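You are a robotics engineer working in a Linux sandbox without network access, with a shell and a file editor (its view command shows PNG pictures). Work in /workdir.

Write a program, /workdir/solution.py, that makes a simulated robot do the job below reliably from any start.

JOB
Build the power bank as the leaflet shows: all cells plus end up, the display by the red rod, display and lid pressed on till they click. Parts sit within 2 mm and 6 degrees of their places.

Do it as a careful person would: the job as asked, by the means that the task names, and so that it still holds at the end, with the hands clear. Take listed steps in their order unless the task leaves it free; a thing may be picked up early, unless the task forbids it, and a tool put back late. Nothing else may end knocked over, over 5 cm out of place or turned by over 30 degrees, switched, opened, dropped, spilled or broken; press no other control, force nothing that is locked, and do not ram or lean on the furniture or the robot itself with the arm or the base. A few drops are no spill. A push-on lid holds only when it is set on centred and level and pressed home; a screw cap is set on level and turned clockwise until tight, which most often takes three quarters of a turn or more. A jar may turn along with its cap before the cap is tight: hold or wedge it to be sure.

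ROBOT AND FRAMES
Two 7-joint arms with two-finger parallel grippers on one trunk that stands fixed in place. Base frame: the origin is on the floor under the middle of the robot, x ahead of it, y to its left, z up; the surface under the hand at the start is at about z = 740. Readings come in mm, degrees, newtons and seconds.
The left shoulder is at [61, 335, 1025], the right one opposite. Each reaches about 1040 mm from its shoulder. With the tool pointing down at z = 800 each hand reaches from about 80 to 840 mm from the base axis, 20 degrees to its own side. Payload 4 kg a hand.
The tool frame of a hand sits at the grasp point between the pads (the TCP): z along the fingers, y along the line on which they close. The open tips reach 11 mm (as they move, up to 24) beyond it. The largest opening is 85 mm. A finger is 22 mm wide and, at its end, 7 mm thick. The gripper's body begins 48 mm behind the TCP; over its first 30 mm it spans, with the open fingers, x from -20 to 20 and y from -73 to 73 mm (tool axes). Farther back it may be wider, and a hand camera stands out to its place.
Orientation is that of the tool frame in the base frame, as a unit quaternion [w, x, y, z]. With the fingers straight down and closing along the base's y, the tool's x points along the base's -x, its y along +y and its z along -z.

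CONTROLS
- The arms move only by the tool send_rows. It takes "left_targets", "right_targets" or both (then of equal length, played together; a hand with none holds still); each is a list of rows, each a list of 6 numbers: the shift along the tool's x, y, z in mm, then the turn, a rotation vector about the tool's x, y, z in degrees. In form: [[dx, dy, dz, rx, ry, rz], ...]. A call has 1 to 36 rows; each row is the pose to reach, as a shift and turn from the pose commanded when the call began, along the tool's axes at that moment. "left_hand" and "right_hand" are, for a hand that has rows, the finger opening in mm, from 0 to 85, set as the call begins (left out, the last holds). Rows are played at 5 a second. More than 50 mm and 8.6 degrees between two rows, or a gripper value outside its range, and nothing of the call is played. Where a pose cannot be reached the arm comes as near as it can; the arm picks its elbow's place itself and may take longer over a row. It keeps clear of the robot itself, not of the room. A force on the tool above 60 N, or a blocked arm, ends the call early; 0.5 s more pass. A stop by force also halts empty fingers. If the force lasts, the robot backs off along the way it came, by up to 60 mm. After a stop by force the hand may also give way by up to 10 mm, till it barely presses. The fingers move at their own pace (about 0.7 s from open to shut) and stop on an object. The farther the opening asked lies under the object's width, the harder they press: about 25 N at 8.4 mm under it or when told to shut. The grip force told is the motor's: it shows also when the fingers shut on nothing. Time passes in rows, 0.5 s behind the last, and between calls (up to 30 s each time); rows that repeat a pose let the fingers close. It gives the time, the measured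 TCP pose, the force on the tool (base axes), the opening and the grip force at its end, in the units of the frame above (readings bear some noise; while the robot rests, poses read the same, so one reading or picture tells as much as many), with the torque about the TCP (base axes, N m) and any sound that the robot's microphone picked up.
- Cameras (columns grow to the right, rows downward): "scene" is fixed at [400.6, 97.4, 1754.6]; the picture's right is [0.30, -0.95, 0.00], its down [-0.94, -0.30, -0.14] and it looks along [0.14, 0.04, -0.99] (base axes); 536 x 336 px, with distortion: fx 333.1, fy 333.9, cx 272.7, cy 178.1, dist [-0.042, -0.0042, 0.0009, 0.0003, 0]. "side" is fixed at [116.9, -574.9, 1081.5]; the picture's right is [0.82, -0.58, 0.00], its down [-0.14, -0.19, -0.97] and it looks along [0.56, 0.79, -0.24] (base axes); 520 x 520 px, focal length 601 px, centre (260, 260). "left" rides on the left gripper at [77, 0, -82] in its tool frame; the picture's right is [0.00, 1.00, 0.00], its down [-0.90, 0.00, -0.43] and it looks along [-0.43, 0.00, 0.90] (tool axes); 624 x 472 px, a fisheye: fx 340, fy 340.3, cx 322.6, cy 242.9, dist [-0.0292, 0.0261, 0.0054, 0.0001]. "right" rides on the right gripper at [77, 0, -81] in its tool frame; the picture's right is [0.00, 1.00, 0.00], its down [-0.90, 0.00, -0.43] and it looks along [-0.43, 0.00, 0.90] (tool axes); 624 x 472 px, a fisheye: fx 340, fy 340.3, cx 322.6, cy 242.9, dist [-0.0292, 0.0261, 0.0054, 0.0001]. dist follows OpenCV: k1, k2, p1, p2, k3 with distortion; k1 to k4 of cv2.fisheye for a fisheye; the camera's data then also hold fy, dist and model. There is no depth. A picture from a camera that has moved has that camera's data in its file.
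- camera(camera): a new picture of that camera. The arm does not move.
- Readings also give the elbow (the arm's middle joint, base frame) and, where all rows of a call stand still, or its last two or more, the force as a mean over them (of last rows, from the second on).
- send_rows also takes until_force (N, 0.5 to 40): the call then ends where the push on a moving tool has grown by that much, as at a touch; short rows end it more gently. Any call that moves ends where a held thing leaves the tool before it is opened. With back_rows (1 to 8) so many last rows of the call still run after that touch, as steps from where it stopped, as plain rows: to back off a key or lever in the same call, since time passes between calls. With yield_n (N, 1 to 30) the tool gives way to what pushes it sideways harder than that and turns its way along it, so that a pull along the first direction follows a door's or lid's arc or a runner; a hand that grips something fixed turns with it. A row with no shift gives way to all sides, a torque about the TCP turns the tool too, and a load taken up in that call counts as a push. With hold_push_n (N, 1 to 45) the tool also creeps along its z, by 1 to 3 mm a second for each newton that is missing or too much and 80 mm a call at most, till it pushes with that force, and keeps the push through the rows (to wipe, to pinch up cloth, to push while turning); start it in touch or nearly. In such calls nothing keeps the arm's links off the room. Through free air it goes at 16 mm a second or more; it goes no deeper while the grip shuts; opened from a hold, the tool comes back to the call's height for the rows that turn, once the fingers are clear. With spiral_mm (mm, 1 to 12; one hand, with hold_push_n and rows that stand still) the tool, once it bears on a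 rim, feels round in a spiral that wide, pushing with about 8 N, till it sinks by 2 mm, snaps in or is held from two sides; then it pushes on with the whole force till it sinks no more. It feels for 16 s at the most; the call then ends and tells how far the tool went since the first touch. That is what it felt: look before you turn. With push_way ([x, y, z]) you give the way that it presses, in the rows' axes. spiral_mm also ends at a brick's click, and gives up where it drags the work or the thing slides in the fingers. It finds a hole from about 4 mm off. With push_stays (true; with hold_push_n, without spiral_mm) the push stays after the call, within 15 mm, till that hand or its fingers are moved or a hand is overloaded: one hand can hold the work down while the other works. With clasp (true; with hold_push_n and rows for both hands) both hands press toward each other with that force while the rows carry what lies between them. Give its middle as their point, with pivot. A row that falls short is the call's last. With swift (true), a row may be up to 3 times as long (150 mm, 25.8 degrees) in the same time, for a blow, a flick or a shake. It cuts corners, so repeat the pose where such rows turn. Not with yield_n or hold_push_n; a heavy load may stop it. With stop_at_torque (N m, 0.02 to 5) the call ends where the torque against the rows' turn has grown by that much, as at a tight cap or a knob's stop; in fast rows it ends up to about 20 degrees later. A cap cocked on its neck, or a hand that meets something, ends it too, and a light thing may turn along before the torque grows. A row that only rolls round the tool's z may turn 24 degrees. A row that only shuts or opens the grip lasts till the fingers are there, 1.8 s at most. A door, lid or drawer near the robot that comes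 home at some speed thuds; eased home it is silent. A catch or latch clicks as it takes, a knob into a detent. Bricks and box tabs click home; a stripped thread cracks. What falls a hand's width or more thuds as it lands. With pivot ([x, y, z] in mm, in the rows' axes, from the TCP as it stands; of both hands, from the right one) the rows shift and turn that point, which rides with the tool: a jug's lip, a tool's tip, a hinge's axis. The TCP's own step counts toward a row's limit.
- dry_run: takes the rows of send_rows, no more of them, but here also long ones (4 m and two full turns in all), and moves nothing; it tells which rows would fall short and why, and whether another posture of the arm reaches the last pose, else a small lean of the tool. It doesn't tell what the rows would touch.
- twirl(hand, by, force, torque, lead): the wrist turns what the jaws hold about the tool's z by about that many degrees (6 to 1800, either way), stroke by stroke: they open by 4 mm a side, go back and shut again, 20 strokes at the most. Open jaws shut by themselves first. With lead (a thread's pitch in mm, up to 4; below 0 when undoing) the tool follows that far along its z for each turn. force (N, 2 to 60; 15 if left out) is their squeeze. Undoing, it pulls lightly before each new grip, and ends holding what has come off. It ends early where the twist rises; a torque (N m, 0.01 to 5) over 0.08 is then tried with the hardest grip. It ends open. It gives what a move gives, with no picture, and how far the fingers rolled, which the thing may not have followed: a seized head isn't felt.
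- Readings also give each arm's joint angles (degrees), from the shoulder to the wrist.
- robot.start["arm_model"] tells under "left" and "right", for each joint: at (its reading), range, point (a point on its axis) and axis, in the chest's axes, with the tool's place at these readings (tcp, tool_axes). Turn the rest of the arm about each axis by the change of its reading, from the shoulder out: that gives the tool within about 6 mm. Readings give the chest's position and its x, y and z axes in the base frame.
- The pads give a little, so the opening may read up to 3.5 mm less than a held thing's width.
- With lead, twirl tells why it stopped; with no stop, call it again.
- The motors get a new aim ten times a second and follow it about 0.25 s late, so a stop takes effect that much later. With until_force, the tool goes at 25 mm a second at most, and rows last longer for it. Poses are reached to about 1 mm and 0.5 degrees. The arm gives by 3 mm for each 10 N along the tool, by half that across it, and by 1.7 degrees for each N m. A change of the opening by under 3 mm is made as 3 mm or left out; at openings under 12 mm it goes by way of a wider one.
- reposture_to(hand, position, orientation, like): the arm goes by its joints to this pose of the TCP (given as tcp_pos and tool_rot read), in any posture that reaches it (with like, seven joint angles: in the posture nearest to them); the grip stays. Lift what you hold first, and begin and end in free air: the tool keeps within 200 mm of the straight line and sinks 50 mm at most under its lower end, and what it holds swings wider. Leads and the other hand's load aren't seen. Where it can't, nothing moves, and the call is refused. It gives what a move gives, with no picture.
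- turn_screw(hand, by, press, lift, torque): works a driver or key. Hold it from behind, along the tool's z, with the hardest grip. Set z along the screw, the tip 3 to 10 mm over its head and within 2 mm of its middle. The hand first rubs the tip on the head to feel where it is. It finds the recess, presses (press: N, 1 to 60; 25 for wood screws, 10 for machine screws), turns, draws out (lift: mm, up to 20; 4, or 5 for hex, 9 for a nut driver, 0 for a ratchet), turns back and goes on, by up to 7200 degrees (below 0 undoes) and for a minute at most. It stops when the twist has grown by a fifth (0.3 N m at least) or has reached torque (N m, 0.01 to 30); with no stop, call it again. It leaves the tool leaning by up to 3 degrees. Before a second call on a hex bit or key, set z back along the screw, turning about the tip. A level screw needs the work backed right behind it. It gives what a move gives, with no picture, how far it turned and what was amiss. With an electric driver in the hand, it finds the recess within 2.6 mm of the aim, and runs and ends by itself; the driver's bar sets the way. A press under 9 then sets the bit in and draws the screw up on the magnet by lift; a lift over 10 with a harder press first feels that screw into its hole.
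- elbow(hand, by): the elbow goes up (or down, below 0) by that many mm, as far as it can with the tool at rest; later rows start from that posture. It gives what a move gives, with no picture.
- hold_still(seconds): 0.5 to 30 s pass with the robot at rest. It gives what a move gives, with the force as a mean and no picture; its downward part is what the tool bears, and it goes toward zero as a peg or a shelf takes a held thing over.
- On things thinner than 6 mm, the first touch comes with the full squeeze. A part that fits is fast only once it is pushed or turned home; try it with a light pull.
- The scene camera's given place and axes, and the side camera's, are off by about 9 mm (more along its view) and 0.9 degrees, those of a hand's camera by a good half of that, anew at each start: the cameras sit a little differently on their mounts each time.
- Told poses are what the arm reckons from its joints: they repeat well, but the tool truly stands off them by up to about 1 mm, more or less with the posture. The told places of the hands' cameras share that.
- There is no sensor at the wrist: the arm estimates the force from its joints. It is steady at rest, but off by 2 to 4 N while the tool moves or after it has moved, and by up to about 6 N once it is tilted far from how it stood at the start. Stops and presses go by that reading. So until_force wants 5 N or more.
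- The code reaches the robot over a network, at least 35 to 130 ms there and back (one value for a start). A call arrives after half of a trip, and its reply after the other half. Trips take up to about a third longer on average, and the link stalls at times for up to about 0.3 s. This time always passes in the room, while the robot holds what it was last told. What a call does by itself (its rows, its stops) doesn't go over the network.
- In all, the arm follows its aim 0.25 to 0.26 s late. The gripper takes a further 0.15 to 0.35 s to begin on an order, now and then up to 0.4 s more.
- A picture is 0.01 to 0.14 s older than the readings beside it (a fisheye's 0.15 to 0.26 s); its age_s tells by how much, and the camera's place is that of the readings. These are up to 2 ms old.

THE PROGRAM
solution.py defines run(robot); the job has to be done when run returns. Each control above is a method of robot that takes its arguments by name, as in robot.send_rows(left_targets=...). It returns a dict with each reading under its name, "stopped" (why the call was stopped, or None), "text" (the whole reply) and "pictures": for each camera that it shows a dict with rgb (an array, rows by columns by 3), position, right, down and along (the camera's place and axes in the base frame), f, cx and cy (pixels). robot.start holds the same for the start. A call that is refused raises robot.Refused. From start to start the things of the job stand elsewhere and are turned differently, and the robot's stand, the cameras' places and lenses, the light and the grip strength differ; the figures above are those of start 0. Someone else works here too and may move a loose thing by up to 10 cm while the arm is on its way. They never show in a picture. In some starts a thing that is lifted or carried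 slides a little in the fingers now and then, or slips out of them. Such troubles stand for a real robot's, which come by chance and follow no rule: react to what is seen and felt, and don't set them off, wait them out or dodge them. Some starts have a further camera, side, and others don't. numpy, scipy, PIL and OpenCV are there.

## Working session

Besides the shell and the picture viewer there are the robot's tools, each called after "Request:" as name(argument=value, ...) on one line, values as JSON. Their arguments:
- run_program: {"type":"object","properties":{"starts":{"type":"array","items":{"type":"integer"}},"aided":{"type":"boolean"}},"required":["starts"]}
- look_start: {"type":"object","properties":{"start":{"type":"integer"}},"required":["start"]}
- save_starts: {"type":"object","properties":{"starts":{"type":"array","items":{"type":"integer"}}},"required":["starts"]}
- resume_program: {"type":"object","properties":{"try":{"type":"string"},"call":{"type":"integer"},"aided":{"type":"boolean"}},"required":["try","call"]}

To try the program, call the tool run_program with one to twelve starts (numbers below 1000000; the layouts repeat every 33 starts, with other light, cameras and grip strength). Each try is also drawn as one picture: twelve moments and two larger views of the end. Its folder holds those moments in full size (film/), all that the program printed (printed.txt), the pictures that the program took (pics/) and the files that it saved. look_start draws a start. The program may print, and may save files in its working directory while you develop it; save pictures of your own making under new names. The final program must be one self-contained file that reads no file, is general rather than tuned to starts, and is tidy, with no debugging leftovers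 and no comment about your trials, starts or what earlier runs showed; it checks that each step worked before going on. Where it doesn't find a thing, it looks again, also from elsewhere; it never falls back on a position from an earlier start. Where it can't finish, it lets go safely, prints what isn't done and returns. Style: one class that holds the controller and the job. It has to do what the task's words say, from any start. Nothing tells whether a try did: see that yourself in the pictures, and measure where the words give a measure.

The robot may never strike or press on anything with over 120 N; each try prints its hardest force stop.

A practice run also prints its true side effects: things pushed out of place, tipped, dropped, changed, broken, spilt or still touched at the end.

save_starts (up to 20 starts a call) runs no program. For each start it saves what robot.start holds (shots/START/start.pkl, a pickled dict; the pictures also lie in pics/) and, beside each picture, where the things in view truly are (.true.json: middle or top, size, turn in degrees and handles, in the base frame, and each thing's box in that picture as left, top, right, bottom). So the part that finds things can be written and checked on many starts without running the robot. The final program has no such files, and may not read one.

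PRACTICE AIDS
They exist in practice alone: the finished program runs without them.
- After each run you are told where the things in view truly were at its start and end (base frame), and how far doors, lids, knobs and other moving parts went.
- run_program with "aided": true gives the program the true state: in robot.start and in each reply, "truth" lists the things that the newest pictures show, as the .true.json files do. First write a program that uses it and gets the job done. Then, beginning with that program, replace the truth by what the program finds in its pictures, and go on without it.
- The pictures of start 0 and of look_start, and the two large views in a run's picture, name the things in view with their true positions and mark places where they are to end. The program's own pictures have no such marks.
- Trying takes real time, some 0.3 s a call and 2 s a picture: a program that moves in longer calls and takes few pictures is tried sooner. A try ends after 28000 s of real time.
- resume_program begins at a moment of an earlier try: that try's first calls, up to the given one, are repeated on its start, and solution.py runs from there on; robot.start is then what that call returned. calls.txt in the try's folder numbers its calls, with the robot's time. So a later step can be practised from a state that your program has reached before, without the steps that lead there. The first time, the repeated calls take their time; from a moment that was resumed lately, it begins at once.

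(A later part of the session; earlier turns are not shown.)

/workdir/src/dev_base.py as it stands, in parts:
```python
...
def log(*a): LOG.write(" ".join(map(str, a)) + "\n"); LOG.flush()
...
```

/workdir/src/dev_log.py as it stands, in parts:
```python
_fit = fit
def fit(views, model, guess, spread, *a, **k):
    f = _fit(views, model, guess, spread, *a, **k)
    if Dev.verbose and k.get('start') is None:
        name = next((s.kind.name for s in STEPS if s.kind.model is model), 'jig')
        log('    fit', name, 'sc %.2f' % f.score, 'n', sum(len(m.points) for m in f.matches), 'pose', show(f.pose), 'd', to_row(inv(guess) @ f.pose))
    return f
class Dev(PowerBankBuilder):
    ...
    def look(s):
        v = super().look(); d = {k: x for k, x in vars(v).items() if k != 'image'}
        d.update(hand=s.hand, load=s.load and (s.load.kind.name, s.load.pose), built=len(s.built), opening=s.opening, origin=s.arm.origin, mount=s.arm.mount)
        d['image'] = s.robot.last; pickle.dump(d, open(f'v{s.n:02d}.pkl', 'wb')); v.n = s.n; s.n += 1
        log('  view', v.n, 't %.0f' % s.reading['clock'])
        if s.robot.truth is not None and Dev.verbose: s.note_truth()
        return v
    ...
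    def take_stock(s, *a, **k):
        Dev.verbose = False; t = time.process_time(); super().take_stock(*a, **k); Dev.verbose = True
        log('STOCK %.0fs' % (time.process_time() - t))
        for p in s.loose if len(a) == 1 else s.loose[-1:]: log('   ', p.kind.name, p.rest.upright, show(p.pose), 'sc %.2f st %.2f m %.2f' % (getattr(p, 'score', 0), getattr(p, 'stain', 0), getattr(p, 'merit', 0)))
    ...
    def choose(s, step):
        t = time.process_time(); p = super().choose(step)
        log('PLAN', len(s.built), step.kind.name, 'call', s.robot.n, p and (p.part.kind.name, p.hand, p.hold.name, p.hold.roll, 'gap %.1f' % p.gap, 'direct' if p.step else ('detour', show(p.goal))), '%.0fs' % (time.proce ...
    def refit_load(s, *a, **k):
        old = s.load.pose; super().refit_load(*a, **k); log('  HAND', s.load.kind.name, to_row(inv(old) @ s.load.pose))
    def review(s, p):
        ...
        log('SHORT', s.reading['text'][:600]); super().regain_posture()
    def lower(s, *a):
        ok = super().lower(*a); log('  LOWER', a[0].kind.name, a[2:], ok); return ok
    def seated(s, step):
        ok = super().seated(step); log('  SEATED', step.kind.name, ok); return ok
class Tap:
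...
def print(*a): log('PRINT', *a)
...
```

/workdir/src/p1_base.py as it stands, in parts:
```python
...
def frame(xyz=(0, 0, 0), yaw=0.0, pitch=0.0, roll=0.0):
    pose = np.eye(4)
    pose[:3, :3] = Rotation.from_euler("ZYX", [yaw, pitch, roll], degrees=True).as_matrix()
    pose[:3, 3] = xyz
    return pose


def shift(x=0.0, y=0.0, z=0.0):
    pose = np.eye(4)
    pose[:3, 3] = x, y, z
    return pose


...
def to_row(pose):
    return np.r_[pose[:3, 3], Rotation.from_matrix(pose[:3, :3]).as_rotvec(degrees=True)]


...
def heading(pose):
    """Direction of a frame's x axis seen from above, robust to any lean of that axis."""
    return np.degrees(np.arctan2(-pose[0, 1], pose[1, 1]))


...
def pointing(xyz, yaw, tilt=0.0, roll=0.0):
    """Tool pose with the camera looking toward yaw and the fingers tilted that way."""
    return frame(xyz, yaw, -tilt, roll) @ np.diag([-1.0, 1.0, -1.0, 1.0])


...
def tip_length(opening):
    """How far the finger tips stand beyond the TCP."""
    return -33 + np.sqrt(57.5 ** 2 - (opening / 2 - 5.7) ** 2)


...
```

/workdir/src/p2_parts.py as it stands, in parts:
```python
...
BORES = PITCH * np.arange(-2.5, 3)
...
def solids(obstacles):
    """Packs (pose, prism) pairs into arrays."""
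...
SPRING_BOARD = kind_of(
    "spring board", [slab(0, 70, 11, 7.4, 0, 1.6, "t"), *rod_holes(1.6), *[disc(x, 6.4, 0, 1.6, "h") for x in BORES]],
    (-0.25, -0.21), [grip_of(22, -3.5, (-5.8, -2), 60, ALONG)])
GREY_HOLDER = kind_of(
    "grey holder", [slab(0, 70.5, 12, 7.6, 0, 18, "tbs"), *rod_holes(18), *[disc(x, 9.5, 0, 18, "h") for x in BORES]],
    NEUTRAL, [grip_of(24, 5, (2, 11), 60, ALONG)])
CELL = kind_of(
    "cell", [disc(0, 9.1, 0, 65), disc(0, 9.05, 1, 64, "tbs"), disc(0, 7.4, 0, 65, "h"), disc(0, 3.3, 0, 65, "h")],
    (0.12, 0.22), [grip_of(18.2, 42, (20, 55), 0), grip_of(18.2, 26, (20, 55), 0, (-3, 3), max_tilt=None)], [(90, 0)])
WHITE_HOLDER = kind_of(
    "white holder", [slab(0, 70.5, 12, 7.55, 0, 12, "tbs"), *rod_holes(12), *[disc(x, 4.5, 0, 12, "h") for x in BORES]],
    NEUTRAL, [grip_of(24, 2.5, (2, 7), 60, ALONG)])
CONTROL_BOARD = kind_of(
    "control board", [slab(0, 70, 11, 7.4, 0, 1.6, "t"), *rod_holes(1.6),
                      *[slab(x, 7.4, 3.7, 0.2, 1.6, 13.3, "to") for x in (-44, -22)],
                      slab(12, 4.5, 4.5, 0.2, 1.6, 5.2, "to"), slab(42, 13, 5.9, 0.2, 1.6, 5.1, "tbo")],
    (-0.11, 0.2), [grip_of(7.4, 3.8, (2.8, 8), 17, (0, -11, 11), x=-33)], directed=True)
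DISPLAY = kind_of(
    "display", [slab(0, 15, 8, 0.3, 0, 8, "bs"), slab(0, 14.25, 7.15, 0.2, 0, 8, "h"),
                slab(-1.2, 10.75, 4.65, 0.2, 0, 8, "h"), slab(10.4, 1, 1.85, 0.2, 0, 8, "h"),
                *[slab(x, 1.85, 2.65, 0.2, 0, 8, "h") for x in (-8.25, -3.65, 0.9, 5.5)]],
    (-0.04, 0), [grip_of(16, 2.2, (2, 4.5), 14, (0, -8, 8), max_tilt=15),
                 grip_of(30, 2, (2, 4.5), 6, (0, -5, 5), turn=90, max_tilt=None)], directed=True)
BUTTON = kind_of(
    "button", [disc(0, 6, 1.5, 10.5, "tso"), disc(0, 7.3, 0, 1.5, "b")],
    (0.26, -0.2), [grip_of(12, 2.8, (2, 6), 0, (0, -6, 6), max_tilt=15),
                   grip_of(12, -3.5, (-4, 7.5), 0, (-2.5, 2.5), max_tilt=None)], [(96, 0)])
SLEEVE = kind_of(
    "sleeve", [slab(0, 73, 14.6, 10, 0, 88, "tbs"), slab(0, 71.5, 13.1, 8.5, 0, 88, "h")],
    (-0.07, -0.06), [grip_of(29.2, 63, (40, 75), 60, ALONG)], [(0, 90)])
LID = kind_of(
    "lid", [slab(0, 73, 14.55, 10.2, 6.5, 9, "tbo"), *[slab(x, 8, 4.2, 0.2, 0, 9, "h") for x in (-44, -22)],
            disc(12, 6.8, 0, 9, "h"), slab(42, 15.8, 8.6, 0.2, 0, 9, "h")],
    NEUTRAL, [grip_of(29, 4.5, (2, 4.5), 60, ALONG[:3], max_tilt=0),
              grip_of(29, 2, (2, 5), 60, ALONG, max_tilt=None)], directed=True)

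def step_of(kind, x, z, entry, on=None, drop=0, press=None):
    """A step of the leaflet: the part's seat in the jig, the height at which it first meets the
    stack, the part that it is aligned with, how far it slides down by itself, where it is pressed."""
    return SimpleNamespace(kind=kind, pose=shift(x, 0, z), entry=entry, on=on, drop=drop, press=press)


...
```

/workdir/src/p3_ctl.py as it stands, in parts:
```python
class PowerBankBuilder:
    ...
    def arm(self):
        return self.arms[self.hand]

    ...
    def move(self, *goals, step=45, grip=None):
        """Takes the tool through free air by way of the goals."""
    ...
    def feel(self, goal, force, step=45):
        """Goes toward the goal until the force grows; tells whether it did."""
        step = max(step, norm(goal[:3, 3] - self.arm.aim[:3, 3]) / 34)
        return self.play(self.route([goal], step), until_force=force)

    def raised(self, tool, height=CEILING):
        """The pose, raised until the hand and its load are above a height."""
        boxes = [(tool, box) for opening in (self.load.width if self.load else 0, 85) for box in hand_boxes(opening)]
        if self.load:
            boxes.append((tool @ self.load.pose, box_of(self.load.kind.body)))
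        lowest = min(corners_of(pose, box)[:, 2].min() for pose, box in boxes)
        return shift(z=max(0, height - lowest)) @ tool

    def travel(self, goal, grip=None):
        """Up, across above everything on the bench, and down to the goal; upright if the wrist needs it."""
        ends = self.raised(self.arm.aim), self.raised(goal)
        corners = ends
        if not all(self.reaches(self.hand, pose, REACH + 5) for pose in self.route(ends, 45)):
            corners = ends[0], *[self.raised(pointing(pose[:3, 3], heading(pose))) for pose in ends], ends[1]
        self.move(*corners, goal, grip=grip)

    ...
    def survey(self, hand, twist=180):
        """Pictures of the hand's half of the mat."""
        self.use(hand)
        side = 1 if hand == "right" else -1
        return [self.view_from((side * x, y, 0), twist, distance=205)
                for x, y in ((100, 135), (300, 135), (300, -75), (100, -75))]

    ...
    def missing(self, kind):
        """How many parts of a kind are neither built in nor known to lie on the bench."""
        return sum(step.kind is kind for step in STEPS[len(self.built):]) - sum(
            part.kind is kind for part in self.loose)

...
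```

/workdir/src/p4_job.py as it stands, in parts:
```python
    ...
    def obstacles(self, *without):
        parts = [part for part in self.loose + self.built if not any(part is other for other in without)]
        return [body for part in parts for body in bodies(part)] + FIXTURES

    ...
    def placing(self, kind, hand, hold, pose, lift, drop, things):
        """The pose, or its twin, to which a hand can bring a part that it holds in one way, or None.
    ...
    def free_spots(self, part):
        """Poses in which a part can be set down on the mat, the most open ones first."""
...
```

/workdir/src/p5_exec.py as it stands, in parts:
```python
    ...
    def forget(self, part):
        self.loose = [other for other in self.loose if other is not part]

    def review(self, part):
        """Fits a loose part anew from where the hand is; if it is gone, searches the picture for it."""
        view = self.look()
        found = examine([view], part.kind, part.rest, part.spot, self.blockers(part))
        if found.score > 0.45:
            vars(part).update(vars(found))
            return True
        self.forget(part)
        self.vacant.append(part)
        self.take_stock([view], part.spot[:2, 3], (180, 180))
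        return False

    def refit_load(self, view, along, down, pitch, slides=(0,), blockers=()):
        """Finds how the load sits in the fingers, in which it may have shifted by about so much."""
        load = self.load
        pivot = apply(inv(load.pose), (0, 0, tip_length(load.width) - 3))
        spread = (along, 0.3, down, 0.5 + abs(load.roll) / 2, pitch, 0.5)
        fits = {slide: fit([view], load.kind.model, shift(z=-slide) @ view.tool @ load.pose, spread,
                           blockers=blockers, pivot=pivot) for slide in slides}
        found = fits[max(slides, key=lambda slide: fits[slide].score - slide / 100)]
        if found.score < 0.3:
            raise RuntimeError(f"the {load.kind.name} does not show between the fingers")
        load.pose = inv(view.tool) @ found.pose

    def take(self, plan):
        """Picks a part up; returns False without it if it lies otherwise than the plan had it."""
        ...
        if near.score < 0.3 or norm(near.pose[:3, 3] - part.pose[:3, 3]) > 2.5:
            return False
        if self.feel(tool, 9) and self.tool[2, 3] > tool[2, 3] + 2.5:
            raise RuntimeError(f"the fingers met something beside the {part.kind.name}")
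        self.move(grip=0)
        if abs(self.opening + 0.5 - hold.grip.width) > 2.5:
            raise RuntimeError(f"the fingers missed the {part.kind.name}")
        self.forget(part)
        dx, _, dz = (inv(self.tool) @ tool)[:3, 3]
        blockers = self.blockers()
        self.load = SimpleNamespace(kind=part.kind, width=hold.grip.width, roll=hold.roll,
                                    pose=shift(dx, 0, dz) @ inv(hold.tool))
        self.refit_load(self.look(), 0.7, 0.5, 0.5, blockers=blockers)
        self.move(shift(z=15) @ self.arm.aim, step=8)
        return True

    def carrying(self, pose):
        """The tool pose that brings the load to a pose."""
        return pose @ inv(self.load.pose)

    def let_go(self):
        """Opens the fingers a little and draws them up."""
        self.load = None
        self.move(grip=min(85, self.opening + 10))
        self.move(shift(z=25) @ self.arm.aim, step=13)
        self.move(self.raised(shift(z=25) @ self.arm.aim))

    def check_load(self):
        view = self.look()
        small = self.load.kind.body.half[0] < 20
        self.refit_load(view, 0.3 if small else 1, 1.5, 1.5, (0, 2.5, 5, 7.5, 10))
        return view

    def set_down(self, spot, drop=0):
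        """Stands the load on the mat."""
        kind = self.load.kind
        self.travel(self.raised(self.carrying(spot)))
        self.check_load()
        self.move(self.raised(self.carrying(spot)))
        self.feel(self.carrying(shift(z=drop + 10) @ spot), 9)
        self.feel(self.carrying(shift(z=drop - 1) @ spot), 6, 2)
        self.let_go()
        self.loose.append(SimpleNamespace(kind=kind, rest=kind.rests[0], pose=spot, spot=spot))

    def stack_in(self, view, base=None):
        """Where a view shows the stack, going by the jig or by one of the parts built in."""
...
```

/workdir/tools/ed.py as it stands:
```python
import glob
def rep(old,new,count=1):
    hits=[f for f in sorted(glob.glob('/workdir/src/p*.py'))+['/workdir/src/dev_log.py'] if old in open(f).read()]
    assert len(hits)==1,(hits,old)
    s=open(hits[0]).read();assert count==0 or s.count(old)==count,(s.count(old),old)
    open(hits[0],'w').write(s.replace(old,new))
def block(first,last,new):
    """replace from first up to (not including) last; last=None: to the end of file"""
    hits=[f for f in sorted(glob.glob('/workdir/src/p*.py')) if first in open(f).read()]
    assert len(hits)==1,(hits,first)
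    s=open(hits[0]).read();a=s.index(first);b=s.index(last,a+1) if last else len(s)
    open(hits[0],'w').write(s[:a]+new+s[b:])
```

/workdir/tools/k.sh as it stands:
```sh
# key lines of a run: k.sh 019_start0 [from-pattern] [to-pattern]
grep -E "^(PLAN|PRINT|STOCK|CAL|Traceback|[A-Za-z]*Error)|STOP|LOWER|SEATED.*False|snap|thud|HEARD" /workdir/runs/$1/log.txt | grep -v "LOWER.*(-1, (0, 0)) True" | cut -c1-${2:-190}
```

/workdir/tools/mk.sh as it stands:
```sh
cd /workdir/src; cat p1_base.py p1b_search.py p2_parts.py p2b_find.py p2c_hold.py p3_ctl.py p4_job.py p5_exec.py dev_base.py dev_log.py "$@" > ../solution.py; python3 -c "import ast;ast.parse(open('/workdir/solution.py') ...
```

```bash
cd /workdir; bash tools/k.sh 021_start10 200
```

```text
CAL left [570.16 130.81 756.17 -90.02   0.     0.  ] [-0.54 -2.87 -6.67 -0.31  0.11 -0.16]
CAL right [570.21 130.46 757.26 -90.01   0.     0.  ] [ 1.37  0.53 -1.66 -0.03  0.17 -0.44]
STOCK 32s
PLAN 0 spring board call 62 ('spring board', 'right', (0, 0, 0, 0), 0, 'gap 33.3', 'direct') 0s
PLAN 1 grey holder call 85 ('grey holder', 'left', (0, 0, -15, 0), 0, 'gap 13.8', 'direct') 0s
  mv l call 104 t 189 [   6.31   -0.06  114.63 -179.89] e [ 20.49   0.   -75.89] 6 STOP  F [1.3, 0.4, -0.8] o 24.1  load [-0.17 -0.11 82.95  0.18 -0.04  0.07]
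  mv l call 107 t 198 [   6.21    0.14   37.83 -179.97] e [ 1.41  0.29 -4.02] 8 STOP  F [2.0, -0.7, 0.4] o 24.1  load [-0.29  0.14  6.09  0.09 -0.08  0.14]
PLAN 2 cell call 113 ('cell', 'left', (0, 0, 0, 0), 0, 'gap 15.3', 'direct') 0s
PLAN 3 cell call 137 ('cell', 'left', (0, 0, 0, 0), 0, 'gap 21.3', 'direct') 0s
PLAN 4 cell call 161 ('cell', 'left', (0, 0, 0, 0), 0, 'gap 14.5', 'direct') 0s
PLAN 5 cell call 185 ('cell', 'left', (0, 0, 0, 0), 0, 'gap 9.1', 'direct') 0s
  SEATED cell False
PRINT Setback: the cell does not sit in its place
STOCK 26s
STOCK 28s
STOCK 31s
PLAN 5 cell call 287 ('cell', 'right', (0, 0, 0, 0), 0, 'gap 20.9', 'direct') 0s
  mv r call 304 t 542 [  9.86   0.09 141.04 179.93] e [ -0.06  -0.02 -43.1 ] 9 STOP  F [1.1, 1.3, 0.4] o 18.2  load [ 9.89  0.34 74.14 -0.07  0.09  0.37]
  LOWER cell (-1, (0, 0)) False
  mv r call 310 t 550 [   8.96    0.79  141.04 -179.58] e [  0.24   0.87 -42.85] 9 STOP  F [1.2, 0.2, 1.0] o 18.2  load [ 9.49  0.57 73.57  0.42  0.08  0.02]
  LOWER cell (1, (0, 0)) False
  mv r call 316 t 558 [  10.26    0.39  140.94 -179.58] e [  0.26  -0.05 -42.11] 9 STOP  F [2.6, 2.2, 2.1] o 18.2  load [11.06  0.34 73.27  0.42 -0.03  0.09]
  LOWER cell (-1, (1.2, 0)) False
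  mv r call 322 t 566 [   8.26    0.39  141.04 -179.66] e [ -0.74  -0.2  -42.  ] 9 STOP  F [0.6, 1.4, -0.8] o 18.2  load [ 9.    0.34 73.15  0.34  0.19  0.07]
  LOWER cell (-1, (-1.2, 0)) False
  mv r call 328 t 573 [   8.16    2.19  140.64 -179.91] e [  0.26   0.28 -41.93] 9 STOP  F [1.2, 1.1, 0.9] o 18.2  load [ 9.25  2.04 72.68  0.09  0.01  0.02]
  LOWER cell (1, (0, 1.2)) False
  mv r call 334 t 582 [   8.26   -1.11  140.94 -179.91] e [ -0.09  -0.44 -42.09] 9 STOP  F [1.5, 1.3, 1.2] o 18.2  load [ 9.58 -1.22 72.92  0.1  -0.15  0.06]
  LOWER cell (1, (0, -1.2)) False
PRINT Setback: the cell does not go into its seat
PLAN 5 cell call 344 ('cell', 'right', (0, 0, 0, 0), 0, 'gap 25.9', 'direct') 0s
  mv r call 361 t 622 [   9.36    1.09  141.04 -179.91] e [  0.05   0.7  -43.06] 9 STOP  F [-0.6, 1.3, 0.5] o 18.2  load [10.09  1.08 74.02  0.09 -0.08 -0.05]
  LOWER cell (-1, (0, 0)) False
  mv r call 367 t 630 [   8.26    0.39  140.84 -179.83] e [  0.29  -0.18 -42.87] 9 STOP  F [-0.4, 1.0, 0.2] o 18.2  load [ 8.95  0.43 73.43  0.17  0.34  0.09]
  LOWER cell (1, (0, 0)) False
  mv r call 373 t 639 [   8.86    0.49  141.24 -179.83] e [  0.76  -0.15 -42.87] 9 STOP  F [0.2, 0.9, 1.1] o 18.2  load [10.18  0.55 73.94  0.18 -0.11  0.1 ]
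  LOWER cell (-1, (1.2, 0)) False
  mv r call 379 t 647 [  7.26   0.59 140.94 179.85] e [  0.06   0.01 -42.14] 9 STOP  F [1.0, 0.9, -0.2] o 18.2  load [ 8.35  0.8  73.29 -0.14  0.22  0.21]
  LOWER cell (-1, (-1.2, 0)) False
  mv r call 385 t 655 [   8.46    2.49  140.94 -179.67] e [ -0.62   0.45 -42.47] 9 STOP  F [0.6, 2.2, 1.3] o 18.2  load [10.04  2.26 73.23  0.34 -0.02 -0.16]
  LOWER cell (1, (0, 1.2)) False
  mv r call 391 t 663 [  8.26   0.29 140.94 179.85] e [ -0.53   0.95 -42.62] 9 STOP  F [0.4, 1.2, 1.6] o 18.2  load [ 9.8   0.18 73.25 -0.15  0.07 -0.04]
  LOWER cell (1, (0, -1.2)) False
PRINT Setback: the cell does not go into its seat
PLAN 5 cell call 401 ('cell', 'right', (0, 0, 0, 0), 0, 'gap 12.7', 'direct') 0s
  mv r call 418 t 701 [  9.66   0.89 140.54 179.93] e [ -0.33   0.41 -42.94] 9 STOP  F [1.7, 1.4, -1.2] o 18.2  load [ 9.67  1.09 74.03 -0.07 -0.07  0.11]
  LOWER cell (-1, (0, 0)) False
  mv r call 424 t 710 [   9.56    1.79  140.54 -179.83] e [ -0.93   1.24 -42.79] 9 STOP  F [-0.3, 1.6, -0.2] o 18.2  load [ 9.68  2.01 73.41  0.18  0.27  0.21]
  LOWER cell (1, (0, 0)) False
  mv r call 430 t 718 [  10.26    1.19  140.54 -179.91] e [  0.07   0.68 -42.18] 9 STOP  F [1.2, 0.8, 1.6] o 18.2  load [10.56  1.42 73.22  0.1   0.15  0.2 ]
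  LOWER cell (-1, (1.2, 0)) False
  mv r call 436 t 725 [   7.16    1.29  140.74 -179.83] e [  0.37   0.61 -42.23] 9 STOP  F [1.2, 1.0, 1.3] o 18.2  load [ 7.58  1.27 73.24  0.18  0.25 -0.01]
  LOWER cell (-1, (-1.2, 0)) False
  mv r call 442 t 733 [  8.56   1.79 140.64 179.68] e [  0.01   0.07 -42.8 ] 9 STOP  F [0.6, 0.0, -1.0] o 18.2  load [ 9.42  2.07 73.21 -0.31 -0.04  0.26]
  LOWER cell (1, (0, 1.2)) False
  mv r call 448 t 741 [  7.86  -0.11 140.54 179.68] e [ -0.13   0.5  -41.93] 9 STOP  F [0.8, 0.7, 0.1] o 18.2  load [ 9.08 -0.18 72.62 -0.31 -0.01  0.  ]
  LOWER cell (1, (0, -1.2)) False
PRINT Setback: the cell does not go into its seat
PRINT Not fitted: cell
PRINT Not fitted: cell
PRINT Not fitted: cell
PRINT Not fitted: white holder
PRINT Not fitted: control board
PRINT Not fitted: display
PRINT Not fitted: button
PRINT Not fitted: sleeve
PRINT Not fitted: lid
```

```bash
cd /workdir; awk '/^PLAN 4/,/^STOCK 26s/' runs/021_start10/log.txt | cut -c1-200 | head -90
```

```text
PLAN 4 cell call 161 ('cell', 'left', (0, 0, 0, 0), 0, 'gap 14.5', 'direct') 0s
  view 40 t 275
    fit cell sc 0.70 n 184 pose [160.01  -5.59 -10.52  -0.     0.    -0.4 ] d [-0.02 -0.39 -0.02 -0.4   0.   -0.  ]
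  REVIEW cell True [160.01  -5.59 -10.52  -0.     0.    -0.4 ] sc 0.70 st 0.03
  mv l call 165 t 277 [ 160.31   -5.    129.93 -179.82] e [-0.3   0.12  0.34]    F [0.5, 1.2, -0.4] o 32.3  load None
  mv l call 166 t 279 [ 159.91   -5.2    89.03 -179.82] e [ 0.1  -0.08 -0.21] 9   F [3.0, 2.7, 1.5] o 32.3  load None
  view 41 t 280
    fit cell sc 0.69 n 184 pose [160.16  -5.7  -10.53  -0.     0.13  -0.47] d [ 0.15 -0.11 -0.02 -0.07  0.12 -0.  ]
  mv l call 169 t 282 [ 160.01   -5.     55.33 -179.9 ] e [0.   0.13 0.55] 9   F [2.4, -0.4, 0.9] o 32.3  load None
  mv l call 170 t 284 [ 160.11   -5.     55.63 -179.9 ] e [-0.1   0.12  0.25]    F [2.2, -0.7, 1.5] o 18.5  load None
  view 42 t 285
    fit cell sc 0.50 n 119 pose [160.16  -5.55 -10.47   0.06   0.04  -0.4 ] d [ 0.18 -0.13  0.04 -0.04  0.01  0.  ]
  HAND cell [ 0.18 -0.13  0.04 -0.04  0.01  0.  ]
  view 43 t 289
      T cell [-10.17 -49.17 125.83] 0.0 0
    fit cell sc 0.50 n 155 pose [-10.25 -49.    93.5    0.     0.05   0.29] d [0.05 0.1  0.38 0.16 0.03 0.  ]
    fit cell sc 0.56 n 155 pose [ -9.86 -48.92  92.88   0.    -0.38   0.35] d [ 0.44  0.18  2.26  0.22 -0.4   0.  ]
    fit cell sc 0.39 n 160 pose [ -8.19 -48.77  89.67  -0.01  -2.47   0.43] d [ 2.11  0.33  1.55  0.3  -2.5   0.  ]
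    fit cell sc 0.24 n 164 pose [-10.38 -49.13  85.69   0.     0.12   0.13] d [-0.07 -0.03  0.07 -0.    0.09 -0.  ]
    fit cell sc 0.25 n 170 pose [-10.18 -49.11  82.15   0.    -0.2    0.13] d [ 0.13 -0.02 -0.98  0.   -0.23 -0.  ]
  HAND cell [ 0.44  0.18 -0.24  0.22 -0.4   0.  ]
    fit jig sc 0.67 n 400 pose [ 0.15 -0.35 -0.06 -0.06 -0.03 -0.02] d [ 0.15 -0.35 -0.06 -0.02 -0.03 -0.06]
    fit grey holder sc 0.81 n 471 pose [ 0.06 -0.57  5.86  0.11 -0.04 -0.15] d [-0.08 -0.22  0.01 -0.13 -0.    0.17]
  mv l call 178 t 294 [ -10.59   -0.17   96.83 -179.9 ] e [0.18 0.25 0.47] 9   F [1.2, 1.3, 1.9] o 18.5  load [-10.53  -0.59  30.48   0.11   0.01  -0.22]
  mv l call 179 t 298 [ -10.59   -0.27   75.43 -179.98] e [ 0.19  0.15 -1.83] 6   F [0.4, 0.2, 2.9] o 18.5  load [-10.53  -0.69   9.08   0.02   0.01  -0.22]
  LOWER cell (-1, (0, 0)) True
  mv l call 180 t 299 [ -10.59   -0.47   73.53 -179.98] e [ 0.18 -0.05  0.07]    F [0.4, 0.4, 0.9] o 28.7  load None
  mv l call 182 t 301 [ -10.29   -0.27  130.43 -179.98] e [-0.09  0.19 -0.11]    F [2.0, 0.2, -1.1] o 28.7  load None
  mv l call 183 t 303 [ -10.29   -0.37  130.13 -179.98] e [-0.08  0.05  0.21]    F [2.0, 0.3, -1.3] o 85.1  load None
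  view 44 t 304
      T cell [-10.19  -0.17  41.83] 0.0 0
    fit jig sc 0.79 n 608 pose [ 0.17 -0.4   0.1   0.08 -0.01 -0.03] d [ 0.17 -0.4   0.1  -0.03 -0.01  0.08]
    fit cell sc 0.58 n 138 pose [-10.29  -0.56   8.93   0.08  -0.11   0.13] d [-0.05 -0.15  0.03  0.16 -0.11  0.  ]
    fit cell sc 0.32 n 144 pose [-10.07  -0.69  12.12   0.08   0.2    0.21] d [ 0.17 -0.28  0.23  0.24  0.21  0.  ]
    fit cell sc 0.35 n 148 pose [-10.19  -0.75  14.98   0.08   0.05   0.15] d [ 0.04 -0.34  0.08  0.18  0.06 -0.  ]
    fit cell sc 0.35 n 151 pose [-10.2   -0.74  17.99   0.08   0.02   0.17] d [ 0.04 -0.32  0.09  0.21  0.03 -0.  ]
  SEATED cell True
PLAN 5 cell call 185 ('cell', 'left', (0, 0, 0, 0), 0, 'gap 9.1', 'direct') 0s
  view 45 t 308
    fit cell sc 0.65 n 184 pose [215.13  -4.78 -10.54   0.    -0.01   0.29] d [ 0.07  0.85 -0.04  0.29 -0.01 -0.  ]
  REVIEW cell True [215.13  -4.78 -10.54   0.    -0.01   0.29] sc 0.65 st 0.03
  mv l call 189 t 309 [ 214.71   -4.98  130.23 -179.98] e [0.4  0.14 0.03]    F [1.0, 1.7, 0.1] o 32.7  load None
  mv l call 190 t 312 [ 215.11   -5.18   88.53 -179.98] e [ 0.   -0.06  0.24] 9   F [3.7, -0.3, 1.4] o 32.7  load None
  view 46 t 313
    fit cell sc 0.57 n 183 pose [215.24  -4.8  -10.67   0.     0.02   0.35] d [ 0.11 -0.02 -0.13  0.06  0.03  0.  ]
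  mv l call 193 t 315 [ 215.01   -4.98   55.63 -179.98] e [0.1  0.14 0.23] 9   F [3.2, 1.6, 1.3] o 32.7  load None
  mv l call 194 t 316 [ 215.11   -4.88   55.63 -179.98] e [0.   0.24 0.23]    F [3.3, 1.2, 1.5] o 18.5  load None
  view 47 t 317
    fit cell sc 0.44 n 119 pose [215.55  -4.57 -10.39  -0.07   0.07   0.23] d [0.42 0.21 0.15 0.06 0.08 0.  ]
  HAND cell [0.42 0.21 0.15 0.06 0.08 0.  ]
  view 48 t 322
      T cell [ 10.83 -50.16 125.83] 0.0 0
    fit cell sc 0.57 n 154 pose [ 11.13 -49.94  92.89  -0.07   0.11  -0.3 ] d [ 0.04 -0.64 -0.32 -0.49  0.06 -0.01]
    fit cell sc 0.59 n 155 pose [ 11.27 -49.93  92.62  -0.07  -0.02  -0.31] d [ 0.19 -0.63  1.91 -0.5  -0.07 -0.01]
    fit cell sc 0.41 n 160 pose [ 12.98 -49.85  89.2   -0.07  -2.22  -0.19] d [ 1.9  -0.54  0.99 -0.38 -2.27 -0.01]
    fit cell sc 0.38 n 164 pose [ 14.2  -49.75  86.81  -0.07  -3.74  -0.11] d [ 3.12 -0.44  1.1  -0.3  -3.79 -0.01]
    fit cell sc 0.26 n 168 pose [ 11.49 -49.88  83.22  -0.07  -0.42  -0.13] d [ 0.41 -0.58  0.01 -0.32 -0.47 -0.01]
  HAND cell [ 0.04 -0.64 -0.32 -0.49  0.06 -0.01]
    fit jig sc 0.68 n 460 pose [ 0.19 -0.18 -0.3   0.06 -0.04 -0.06] d [ 0.19 -0.18 -0.3  -0.06 -0.04  0.06]
    fit grey holder sc 0.82 n 454 pose [ 0.17 -0.55  5.9   0.15 -0.13 -0.2 ] d [-0.01 -0.37  0.3  -0.14 -0.09  0.09]
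  mv l call 202 t 327 [  10.11   -0.36   96.73 -179.98] e [-0.17  0.21  0.63] 9   F [-0.3, 0.5, 0.6] o 18.5  load [10.86 -0.32 30.39  0.02 -0.1  -0.02]
  mv l call 203 t 330 [   9.61   -0.36   75.13 -179.98] e [ 0.32  0.23 -1.47] 6   F [0.4, 0.8, 5.3] o 18.5  load [10.36 -0.32  8.79  0.02 -0.1  -0.02]
  LOWER cell (-1, (0, 0)) True
  mv l call 204 t 332 [   9.61   -0.36   74.13 -179.98] e [ 0.33  0.22 -0.47]    F [0.7, 0.7, 2.0] o 28.7  load None
  mv l call 206 t 334 [   9.41    0.04  130.73 -179.98] e [ 0.64  0.54 -0.43]    F [1.2, 0.5, -0.7] o 28.7  load None
  mv l call 207 t 336 [   9.51   -0.26  130.43 -179.98] e [ 0.41  0.12 -0.04]    F [0.7, 1.5, -0.7] o 85.1  load None
  view 49 t 337
      T cell [10.81 -0.16 41.83] 0.0 0
    fit jig sc 0.79 n 582 pose [ 0.1  -0.36 -0.24  0.13  0.    0.03] d [ 0.1  -0.36 -0.24  0.03  0.    0.13]
    fit cell sc 0.52 n 138 pose [10.59 -0.26  8.78  0.13 -0.05 -0.01] d [ 0.09  0.08  0.22 -0.04 -0.05  0.  ]
    fit cell sc 0.58 n 138 pose [ 9.9  -0.33 11.22  0.13 -0.66  0.01] d [-0.6   0.01 -0.34 -0.01 -0.67  0.  ]
    fit cell sc 0.30 n 145 pose [10.37 -0.12 14.58  0.13 -0.14 -0.1 ] d [-0.12  0.22  0.02 -0.13 -0.14  0.  ]
    fit cell sc 0.36 n 151 pose [10.82 -0.19 17.78  0.13  0.35 -0.09] d [ 0.33  0.15  0.22 -0.12  0.34  0.  ]
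  SEATED cell False
PRINT Setback: the cell does not sit in its place
  mv l call 210 t 338 [   9.51   -0.26  130.43 -179.98] e [ 0.41  0.12 -0.04]    F [0.9, 1.4, -0.8] o 85.1  load None
  mv l call 212 t 340 [  10.31   -0.26  180.83 -179.98] e [-0.44  0.12 -0.4 ]    F [0.9, 1.5, -0.2] o 85.1  load None
  view 50 t 345
  view 51 t 348
  view 52 t 352
  view 53 t 355
  view 54 t 363
  view 55 t 366
  view 56 t 369
  view 57 t 373
STOCK 26s
```

```bash
cd /workdir/tools; cat > /tmp/e1.py <<'EOF'
from ed import *
block('def step_of(', None, '''def step_of(kind, x, z, entry, touch, on=None, drop=0, clicks=False):
    """A step of the leaflet: the part's seat in the jig, the height at which it first meets the stack,
    where on it the finger tips may press, the part that it is aligned with, how far above its seat it is let go."""
    return SimpleNamespace(kind=kind, pose=shift(x, 0, z), entry=entry, touch=touch, on=on, drop=drop, clicks=clicks)


STEPS = [
    step_of(SPRING_BOARD, 0, 4.2, 84, shift(z=4.6), drop=5),
    step_of(GREY_HOLDER, 0, 5.9, 84, shift(z=18)),
    *[step_of(CELL, x, 8.8, 24, frame((0, 0, 65), 90), on=GREY_HOLDER) for x in BORES],
    step_of(WHITE_HOLDER, 0, 64, 84, shift(z=12)),
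    step_of(CONTROL_BOARD, 0, 75.7, 84, shift(-33, 0, 13.3)),
    step_of(DISPLAY, 42, 81.3, 85, shift(z=8), on=CONTROL_BOARD, drop=0.7, clicks=True),
    step_of(BUTTON, 12, 80.7, 85, None, on=CONTROL_BOARD),
    step_of(SLEEVE, 0, 0, 86, shift(-7, -16, 88), on=CONTROL_BOARD),
    step_of(LID, 0, 82, 90, shift(-7, 0, 9), on=SLEEVE, drop=2, clicks=True)]
NUDGES = ((-1, 0, 0), (1, 0, 0), (-1, 1.2, 0), (-1, -1.2, 0), (1, 0, 1.2), (1, 0, -1.2))
''')
rep('''        """Finds how the load sits in the fingers, in which it may have shifted by about so much."""''',
    '''        """Finds how the load sits in the fingers, in which it may have shifted by about so much;
        tells whether it shows there."""''')
rep('''        if found.score < 0.3:
            raise RuntimeError(f"the {load.kind.name} does not show between the fingers")
        load.pose = inv(view.tool) @ found.pose
''','''        if found.score > 0.3:
            load.pose = inv(view.tool) @ found.pose
        return found.score > 0.3

    def check_load(self, view):
        small = self.load.kind.body.half[0] < 20
        return self.refit_load(view, 0.3 if small else 1, 1.5, 1.5, (0, 2.5, 5, 7.5, 10))
''')
block('''        self.forget(part)
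        dx, _, dz''','    def carrying','''        dx, _, dz = (inv(self.tool) @ tool)[:3, 3]
        blockers = self.blockers(part)
        self.load = SimpleNamespace(kind=part.kind, width=hold.grip.width, roll=hold.roll,
                                    pose=shift(dx, 0, dz) @ inv(hold.tool))
        if not self.refit_load(self.look(), 0.7, 0.5, 0.5, blockers=blockers):
            self.let_go()
            return False
        self.forget(part)
        self.move(shift(z=15) @ self.arm.aim, step=8)
        return True

''')
block('''    def check_load(self):''','    def set_down','')
rep('''        self.check_load()
        self.move(self.raised(self.carrying(spot)))''','''        self.check_load(self.look())
        self.move(self.raised(self.carrying(spot)))''')
block('    def lower(', None, '''    def lower(self, step, goal, side, *nudge):
        """Lines the load up with its seat and lowers it; tells whether it went home."""
        entry = step.entry - step.pose[2, 3]
        lift = max(step.entry + 9, 93) - step.pose[2, 3]
        self.travel(self.carrying(shift(0, side * (30 + 0.3 * step.kind.body.high), lift) @ goal))
        view = self.look()
        if not self.check_load(view):
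            return False
        seat = self.stack_in(view, step.on) @ shift(*nudge) @ goal
        seat = frame(seat[:3, 3], heading(seat))

        def height():
            return (self.tool @ self.load.pose)[2, 3] - seat[2, 3] - step.drop

        self.move(self.carrying(shift(z=lift) @ seat))
        if lift < entry + 15 or not self.feel(self.carrying(shift(z=entry + 7) @ seat), 9):
            for force, depth in ((6, 1.5), (8, 4)):
                self.feel(self.carrying(shift(z=step.drop - depth) @ seat), force, 1.5)
                if height() > 2:
                    self.check_load(self.look())
                if height() <= 2:
                    return True
        self.feel(self.raised(self.arm.aim), 15)
        return False

    def seen_seated(self, step):
        """Whether a picture from where the hand is shows the step's part in its seat."""
        self.move(grip=85)
        view = self.look()
        seat = self.stack_in(view) @ step.pose
        fits = {rise: fit([view], step.kind.model, shift(z=rise) @ seat, (0.6, 0.6, 1, 0.4, 0.3, 1),
                          blockers=self.blockers(step)) for rise in (0, 3, 6, 9)}
        found = fits[max(fits, key=lambda rise: fits[rise].score - rise / 40)]
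        off = to_row(inv(seat) @ found.pose)
        return found.score > 0.35 and norm(off[:2]) < 2 and abs(off[2]) < 2 and norm(off[3:]) < 3

    def felt_seated(self, step):
        """Presses on the step's part with the shut finger tips; tells whether it is home.

        A part that has to click is pressed harder and harder until it does.
        """
        top = step.pose @ step.touch
        tool = min((pointing(top[:3, 3], heading(top) + turn) @ shift(z=-tip_length(0)) for turn in (0, 180)),
                   key=lambda tool: abs(self.twist(self.hand, tool) - 180))
        self.travel(self.raised(tool), grip=0)
        self.feel(shift(z=5) @ tool, 9)
        for force in (13, 17, 21, 24) if step.clicks else (8,):
            if not (step.clicks and self.clicked):
                self.feel(shift(z=-28) @ tool, force, 1)
        height = self.tool[2, 3] - tool[2, 3]
        self.move(self.raised(shift(z=50) @ self.arm.aim))
        return self.clicked if step.clicks else abs(height) < 1.5

    def fit_in(self, step, goal):
        """Puts the load into its seat and makes sure of it."""
        name, over_seat = step.kind.name, self.carrying(goal)[:2, 3]
        self.clicked = False
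        try:
            if not any(self.lower(step, goal, *nudge) for nudge in NUDGES):
                raise RuntimeError(f"the {name} does not go into its seat")
        except RuntimeError:
            # A part that slips out right above its seat may well have dropped into it.
            if self.load or norm(self.tool[:2, 3] - over_seat) > 8:
                raise
        self.let_go()
        if step.clicks:
            home = self.felt_seated(step) or self.felt_seated(step)
        else:
            home = self.seen_seated(step) or step.touch is not None and self.felt_seated(step)
        if not home:
            raise RuntimeError(f"the {name} does not sit in its place")
        self.built.append(step)

    # ------------------------------------------------------------ the job

    def look_again(self, twist):
        """Takes stock of the bench anew."""
        hands = sorted(self.arms, key=lambda hand: hand != self.hand)
        self.loose = []
        self.take_stock([view for hand in hands for view in self.survey(hand, twist)])

    def advance(self, step):
        """Makes one move toward a step."""
        for twist in (180, 120, 240):
            if any(self.missing(later.kind) for later in STEPS):
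                self.look_again(twist)
        plan = self.choose(step)
        if not plan:
            self.loose = []
            raise RuntimeError(f"there is no way to take the {step.kind.name}")
        if self.take(plan):
            if plan.step:
                self.fit_in(step, plan.goal)
            else:
                self.set_down(plan.goal, plan.drop)

    def free_hand(self):
        """Sets down what the hand holds and draws it up."""
        if self.load:
            load, things = self.load, solids(self.obstacles())
            hold = SimpleNamespace(tool=inv(load.pose), grip=load)
            spots = self.free_spots(load)
            goals = (self.placing(load.kind, self.hand, hold, spot, 15, 5, things) for spot in spots)
            self.set_down(next((goal for goal in goals if goal is not None), spots[0]))
        else:
            self.let_go()

    def attempt(self, action, *arguments):
        """Tries an action; tells whether it went through."""
        try:
            action(*arguments)
        except (RuntimeError, self.robot.Refused) as error:
            print("Setback:", error)
            return False
        return True

    def complete(self, step):
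        """Works at a step until it is done or has failed too often; tells whether it is done."""
        setbacks = 0
        for _ in range(14):
            if not self.attempt(self.advance, step):
                setbacks += 1
                if not any(self.attempt(self.free_hand) for _ in range(3)) or setbacks == 4:
                    break
            if self.built and self.built[-1] is step:
                return True
        return False

    def build(self):
        if any(self.attempt(self.first_look) for _ in range(2)):
            all(self.complete(step) for step in STEPS)
            self.attempt(self.travel, self.arm.park)
        for step in STEPS[len(self.built):]:
            print("Not fitted:", step.kind.name)
''')
s=open('/workdir/src/dev_log.py').read()
s=s.replace('''old = s.load.pose; super().refit_load(*a, **k); log('  HAND', s.load.kind.name, to_row(inv(old) @ s.load.pose))''','''old = s.load.pose; ok = super().refit_load(*a, **k); log('  HAND', s.load.kind.name, to_row(inv(old) @ s.load.pose), '' if ok else 'UNSEEN'); return ok''')
s=s.replace('''    def seated(s, step):
        ok = super().seated(step); log('  SEATED', step.kind.name, ok); return ok''','''    def seen_seated(s, step):
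        ok = super().seen_seated(step); log('  SEATED', step.kind.name, ok); return ok and not (FORCE and step.touch is not None)
    def felt_seated(s, step):
        ok = super().felt_seated(step); log('  FELT', step.kind.name, ok); return ok or FORCE''')
s=s.replace("_fit = fit","FORCE = False\n_fit = fit")
open('/workdir/src/dev_log.py','w').write(s)
EOF
python3 /tmp/e1.py; sed -i 's/SEATED.\*False|/SEATED.*False|FELT.*False|UNSEEN|REVIEW.*False|SHORT|/; s/(-1, (0, 0)) True/(-1, 0, 0) True/' k.sh; sed -i 's/^FORCE = False/FORCE = True/' ../src/dev_log.py; bash mk.sh
```

```text
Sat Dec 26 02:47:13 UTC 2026Traceback (most recent call last):
  File "/tmp/e1.py", line 1, in <module>
    from ed import *
ModuleNotFoundError: No module named 'ed'
```

Request:
run_program(starts=[13,2], aided=true)

```text
start 13: the program ran to its end; ended at 750 s after 467 calls; force stops 0; side effects: none; picture: runs/022_start13/film.png
truly, at the start (base frame, mm): green spring board middle [730.0, -135.0, 755.0], turned -90.0 degrees; tall grey cell holder middle [690.0, 295.0, 755.0], turned -90.0 degrees; purple cell middle [491.0, -121.0, 772.0], turned 47.0 degrees; purple cell middle [560.0, -135.0, 778.0], turned -90.0 degrees; purple cell middle [545.0, -223.0, 778.0], turned 161.0 degrees; purple cell middle [601.0, -100.0, 778.0], turned 11.0 degrees; purple cell middle [615.0, -135.0, 778.0], turned -90.0 degrees; purple cell middle [615.0, -190.0, 778.0], turned -90.0 degrees; white cell holder middle [625.0, 236.0, 752.0], turned -115.0 degrees; blue control board middle [811.0, -61.0, 753.0], turned -92.0 degrees; orange button middle [640.0, -230.0, 751.0], turned 7.0 degrees; aluminium sleeve middle [778.0, 370.0, 790.0], turned 51.0 degrees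; charge display middle [768.0, -190.0, 750.0], turned -118.0 degrees; black port lid middle [533.0, 387.0, 750.0], turned 47.0 degrees; black end cap middle [620.0, 80.0, 795.0], turned -90.0 degrees; green job board middle [675.0, 80.0, 759.0], turned -90.0 degrees
truly, at the end (base frame, mm): green spring board middle [621.0, 80.0, 763.0], turned -90.0 degrees; tall grey cell holder middle [620.0, 80.0, 771.0], turned 90.0 degrees; purple cell middle [620.0, 90.0, 798.0], turned 47.0 degrees; purple cell middle [620.0, 132.0, 798.0], turned -90.0 degrees; purple cell middle [619.0, 69.0, 798.0], turned -5.0 degrees; purple cell middle [620.0, 110.0, 798.0], turned 11.0 degrees; purple cell middle [619.0, 49.0, 798.0], turned -90.0 degrees; purple cell middle [620.0, 27.0, 798.0], turned -90.0 degrees; white cell holder middle [620.0, 80.0, 827.0], turned -90.0 degrees; blue control board middle [621.0, 80.0, 839.0], turned -90.0 degrees; orange button middle [621.0, 67.0, 844.0], turned 8.0 degrees; aluminium sleeve middle [620.0, 80.0, 801.0], turned 90.0 degrees; charge display middle [621.0, 38.0, 842.0], turned -90.0 degrees; black port lid middle [533.0, 387.0, 750.0], turned 47.0 degrees; white usb lead middle [537.0, 553.0, 742.0]; white wide usb plug middle [516.0, 648.0, 744.0], turned 0.0 degrees

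start 2: the program ran to its end; ended at 1027 s after 612 calls; force stops 0; side effects: none; picture: runs/022_start2/film.png
truly, at the start (base frame, mm): green spring board middle [680.0, -85.0, 755.0], turned -90.0 degrees; tall grey cell holder middle [634.0, 328.0, 755.0], turned 94.0 degrees; purple cell middle [419.0, -6.0, 749.0], turned 88.0 degrees; purple cell middle [510.0, -85.0, 778.0], turned -90.0 degrees; purple cell middle [510.0, -140.0, 778.0], turned -90.0 degrees; purple cell middle [565.0, -30.0, 778.0], turned -90.0 degrees; purple cell middle [565.0, -85.0, 778.0], turned -90.0 degrees; purple cell middle [565.0, -140.0, 778.0], turned -90.0 degrees; white cell holder middle [580.0, 345.0, 752.0], turned -90.0 degrees; blue control board middle [682.0, 152.0, 753.0], turned -134.0 degrees; orange button middle [609.0, -230.0, 745.0], turned -127.0 degrees; aluminium sleeve middle [769.0, 360.0, 790.0], turned -84.0 degrees; charge display middle [733.0, -115.0, 750.0], turned -90.0 degrees; black port lid middle [517.0, 440.0, 750.0], turned -76.0 degrees; black end cap middle [570.0, 130.0, 795.0], turned -90.0 degrees; green job board middle [625.0, 130.0, 759.0], turned -90.0 degrees
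truly, at the end (base frame, mm): green spring board middle [570.0, 131.0, 763.0], turned -90.0 degrees; tall grey cell holder middle [571.0, 131.0, 771.0], turned 90.0 degrees; purple cell middle [571.0, 79.0, 798.0], turned -33.0 degrees; purple cell middle [571.0, 121.0, 798.0], turned -91.0 degrees; purple cell middle [571.0, 182.0, 798.0], turned -90.0 degrees; purple cell middle [571.0, 141.0, 798.0], turned -91.0 degrees; purple cell middle [571.0, 100.0, 798.0], turned -89.0 degrees; purple cell middle [571.0, 162.0, 798.0], turned -91.0 degrees; white cell holder middle [571.0, 131.0, 827.0], turned -90.0 degrees; blue control board middle [570.0, 131.0, 839.0], turned -90.0 degrees; orange button middle [609.0, -230.0, 745.0], turned -127.0 degrees; aluminium sleeve middle [769.0, 360.0, 790.0], turned -84.0 degrees; charge display middle [570.0, 107.0, 841.0], turned 0.0 degrees; black port lid middle [517.0, 440.0, 750.0], turned -76.0 degrees; white usb lead middle [487.0, 603.0, 742.0]; white wide usb plug middle [466.0, 697.0, 744.0], turned 0.0 degrees
```

```bash
cd /workdir; bash tools/k.sh 022_start13 170 | tail -22; echo; bash tools/k.sh 022_start2 170 | grep -v "^PLAN [0-9] cell.*direct" | head -60
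```

```text
PLAN 9 control board call 304 ('control board', 'left', (0, 0, 0, 0), 0, 'gap 22.3', 'direct') 0s
  LOWER control board (-1, (0, 0)) True
PLAN 10 display call 328 ('display', 'right', (0, 0, -15, 0), 0, 'gap 62.4', 'direct') 0s
  LOWER display (-1, (0, 0)) True
  mv r call 352 t 574 [  41.37    0.56  114.39 -179.93] e [  0.63   0.56 -28.88] 13 STOP  F [-0.4, -1.1, 3.6] o 0.0  load None
  mv r call 353 t 577 [  41.57    0.86  113.29 -179.93] e [  0.43   0.86 -27.78] 17 STOP  F [-1.4, 0.3, 3.9] o 0.0 snap load None
PLAN 11 button call 357 ('button', 'right', (0, 0, 0, 0), 0, 'gap 15.2', 'direct') 0s
  LOWER button (-1, (0, 0)) True
PLAN 12 sleeve call 380 ('sleeve', 'left', (0, 0, -15, 0), 0, 'gap 58.0', 'direct') 0s
  LOWER sleeve (-1, (0, 0)) True
  SEATED sleeve False
PRINT Setback: the sleeve does not sit in its place
STOCK 10s
STOCK 7s
PLAN 12 sleeve call 457 None 0s
PRINT Setback: there is no way to take the sleeve
PLAN 12 sleeve call 460 None 0s
PRINT Setback: there is no way to take the sleeve
PLAN 12 sleeve call 463 None 0s
PRINT Setback: there is no way to take the sleeve
PRINT Not fitted: sleeve
PRINT Not fitted: lid

CAL left [570.06 130.32 756.19 -90.11   0.     0.  ] [ 2.38 -3.88 -1.66  0.08  0.58  0.24]
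CAL right [570.37 130.09 755.95 -90.05   0.     0.  ] [-2.48 -3.28 -3.22 -0.35 -0.    0.  ]
STOCK 36s
PLAN 0 spring board call 62 ('spring board', 'right', (0, 0, 0, 0), 0, 'gap 13.1', 'direct') 0s
  LOWER spring board (-1, (0, 0)) True
PLAN 1 grey holder call 85 ('grey holder', 'left', (0, 0, 0, 0), 0, 'gap 9.8', 'direct') 0s
  LOWER grey holder (-1, (0, 0)) True
  LOWER cell (-1, (0, 0)) True
  LOWER cell (-1, (0, 0)) True
  LOWER cell (-1, (0, 0)) True
  LOWER cell (-1, (0, 0)) True
  LOWER cell (-1, (0, 0)) True
PLAN 7 cell call 229 ('cell', 'left', (0, 0, -45, 0), 0, 'gap 88.3', ('detour', array([ 90. , 100. , -10.5, 180. ,   0. ,   0. ]))) 1s
PLAN 7 cell call 233 ('cell', 'left', (0, 0, -60, 0), 0, 'gap 19.9', ('detour', array([ 90. , 100. , -10.5, 180. ,   0. ,   0. ]))) 1s
PLAN 7 cell call 237 ('cell', 'left', (0, 0, -45, 0), 0, 'gap 87.6', ('detour', array([ 90. , 100. , -10.5, 180. ,   0. ,   0. ]))) 1s
PLAN 7 cell call 241 ('cell', 'left', (0, 0, -60, 0), 0, 'gap 19.8', ('detour', array([ 90. , 100. , -10.5, 180. ,   0. ,   0. ]))) 1s
PLAN 7 cell call 245 ('cell', 'left', (0, 0, -45, 0), 0, 'gap 87.7', ('detour', array([ 90. , 100. , -10.5, 180. ,   0. ,   0. ]))) 2s
PLAN 7 cell call 249 ('cell', 'left', (0, 0, -60, 0), 0, 'gap 19.7', ('detour', array([ 90. , 100. , -10.5, 180. ,   0. ,   0. ]))) 2s
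PLAN 7 cell call 253 ('cell', 'left', (0, 0, -45, 0), 0, 'gap 87.7', ('detour', array([ 90. , 100. , -10.5, 180. ,   0. ,   0. ]))) 1s
  LOWER cell (-1, (0, 0)) True
PLAN 8 white holder call 300 ('white holder', 'left', (0, 0, 0, 0), 0, 'gap 16.0', 'direct') 0s
  LOWER white holder (-1, (0, 0)) True
PLAN 9 control board call 323 ('control board', 'left', (0, 0, 0, 0), 0, 'gap 19.9', 'direct') 0s
  LOWER control board (-1, (0, 0)) True
PLAN 10 display call 346 ('display', 'right', (0, 0, 0, 0), 0, 'gap 42.7', 'direct') 0s
  LOWER display (-1, (0, 0)) True
  mv r call 370 t 607 [ 42.99   1.07 109.15 179.89] e [ -0.99   1.07 -23.63] 13 STOP  F [-1.2, -0.8, 0.5] o 0.0  load None
  mv r call 371 t 610 [ 42.69   0.27 109.15 179.89] e [ -0.69   0.27 -23.63] 17 STOP  F [0.1, -1.3, 0.1] o 0.0  load None
  mv r call 372 t 614 [ 42.89   0.47 108.95 179.89] e [ -0.89   0.47 -23.43] 21 STOP  F [-0.6, -1.3, 1.3] o 0.0  load None
  mv r call 373 t 619 [  43.09   -0.23  109.05 -179.78] e [ -1.09  -0.23 -23.53] 24 STOP  F [-0.5, -1.0, 1.6] o 0.0  load None
PRINT Setback: the display did not click
STOCK 10s
STOCK 11s
STOCK 11s
PLAN 10 display call 452 None 0s
PRINT Setback: there is no way to take the display
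STOCK 10s
STOCK 12s
STOCK 11s
PLAN 10 display call 530 None 0s
PRINT Setback: there is no way to take the display
STOCK 13s
STOCK 12s
STOCK 12s
PLAN 10 display call 608 None 0s
PRINT Setback: there is no way to take the display
PRINT Not fitted: display
PRINT Not fitted: button
PRINT Not fitted: sleeve
PRINT Not fitted: lid
```

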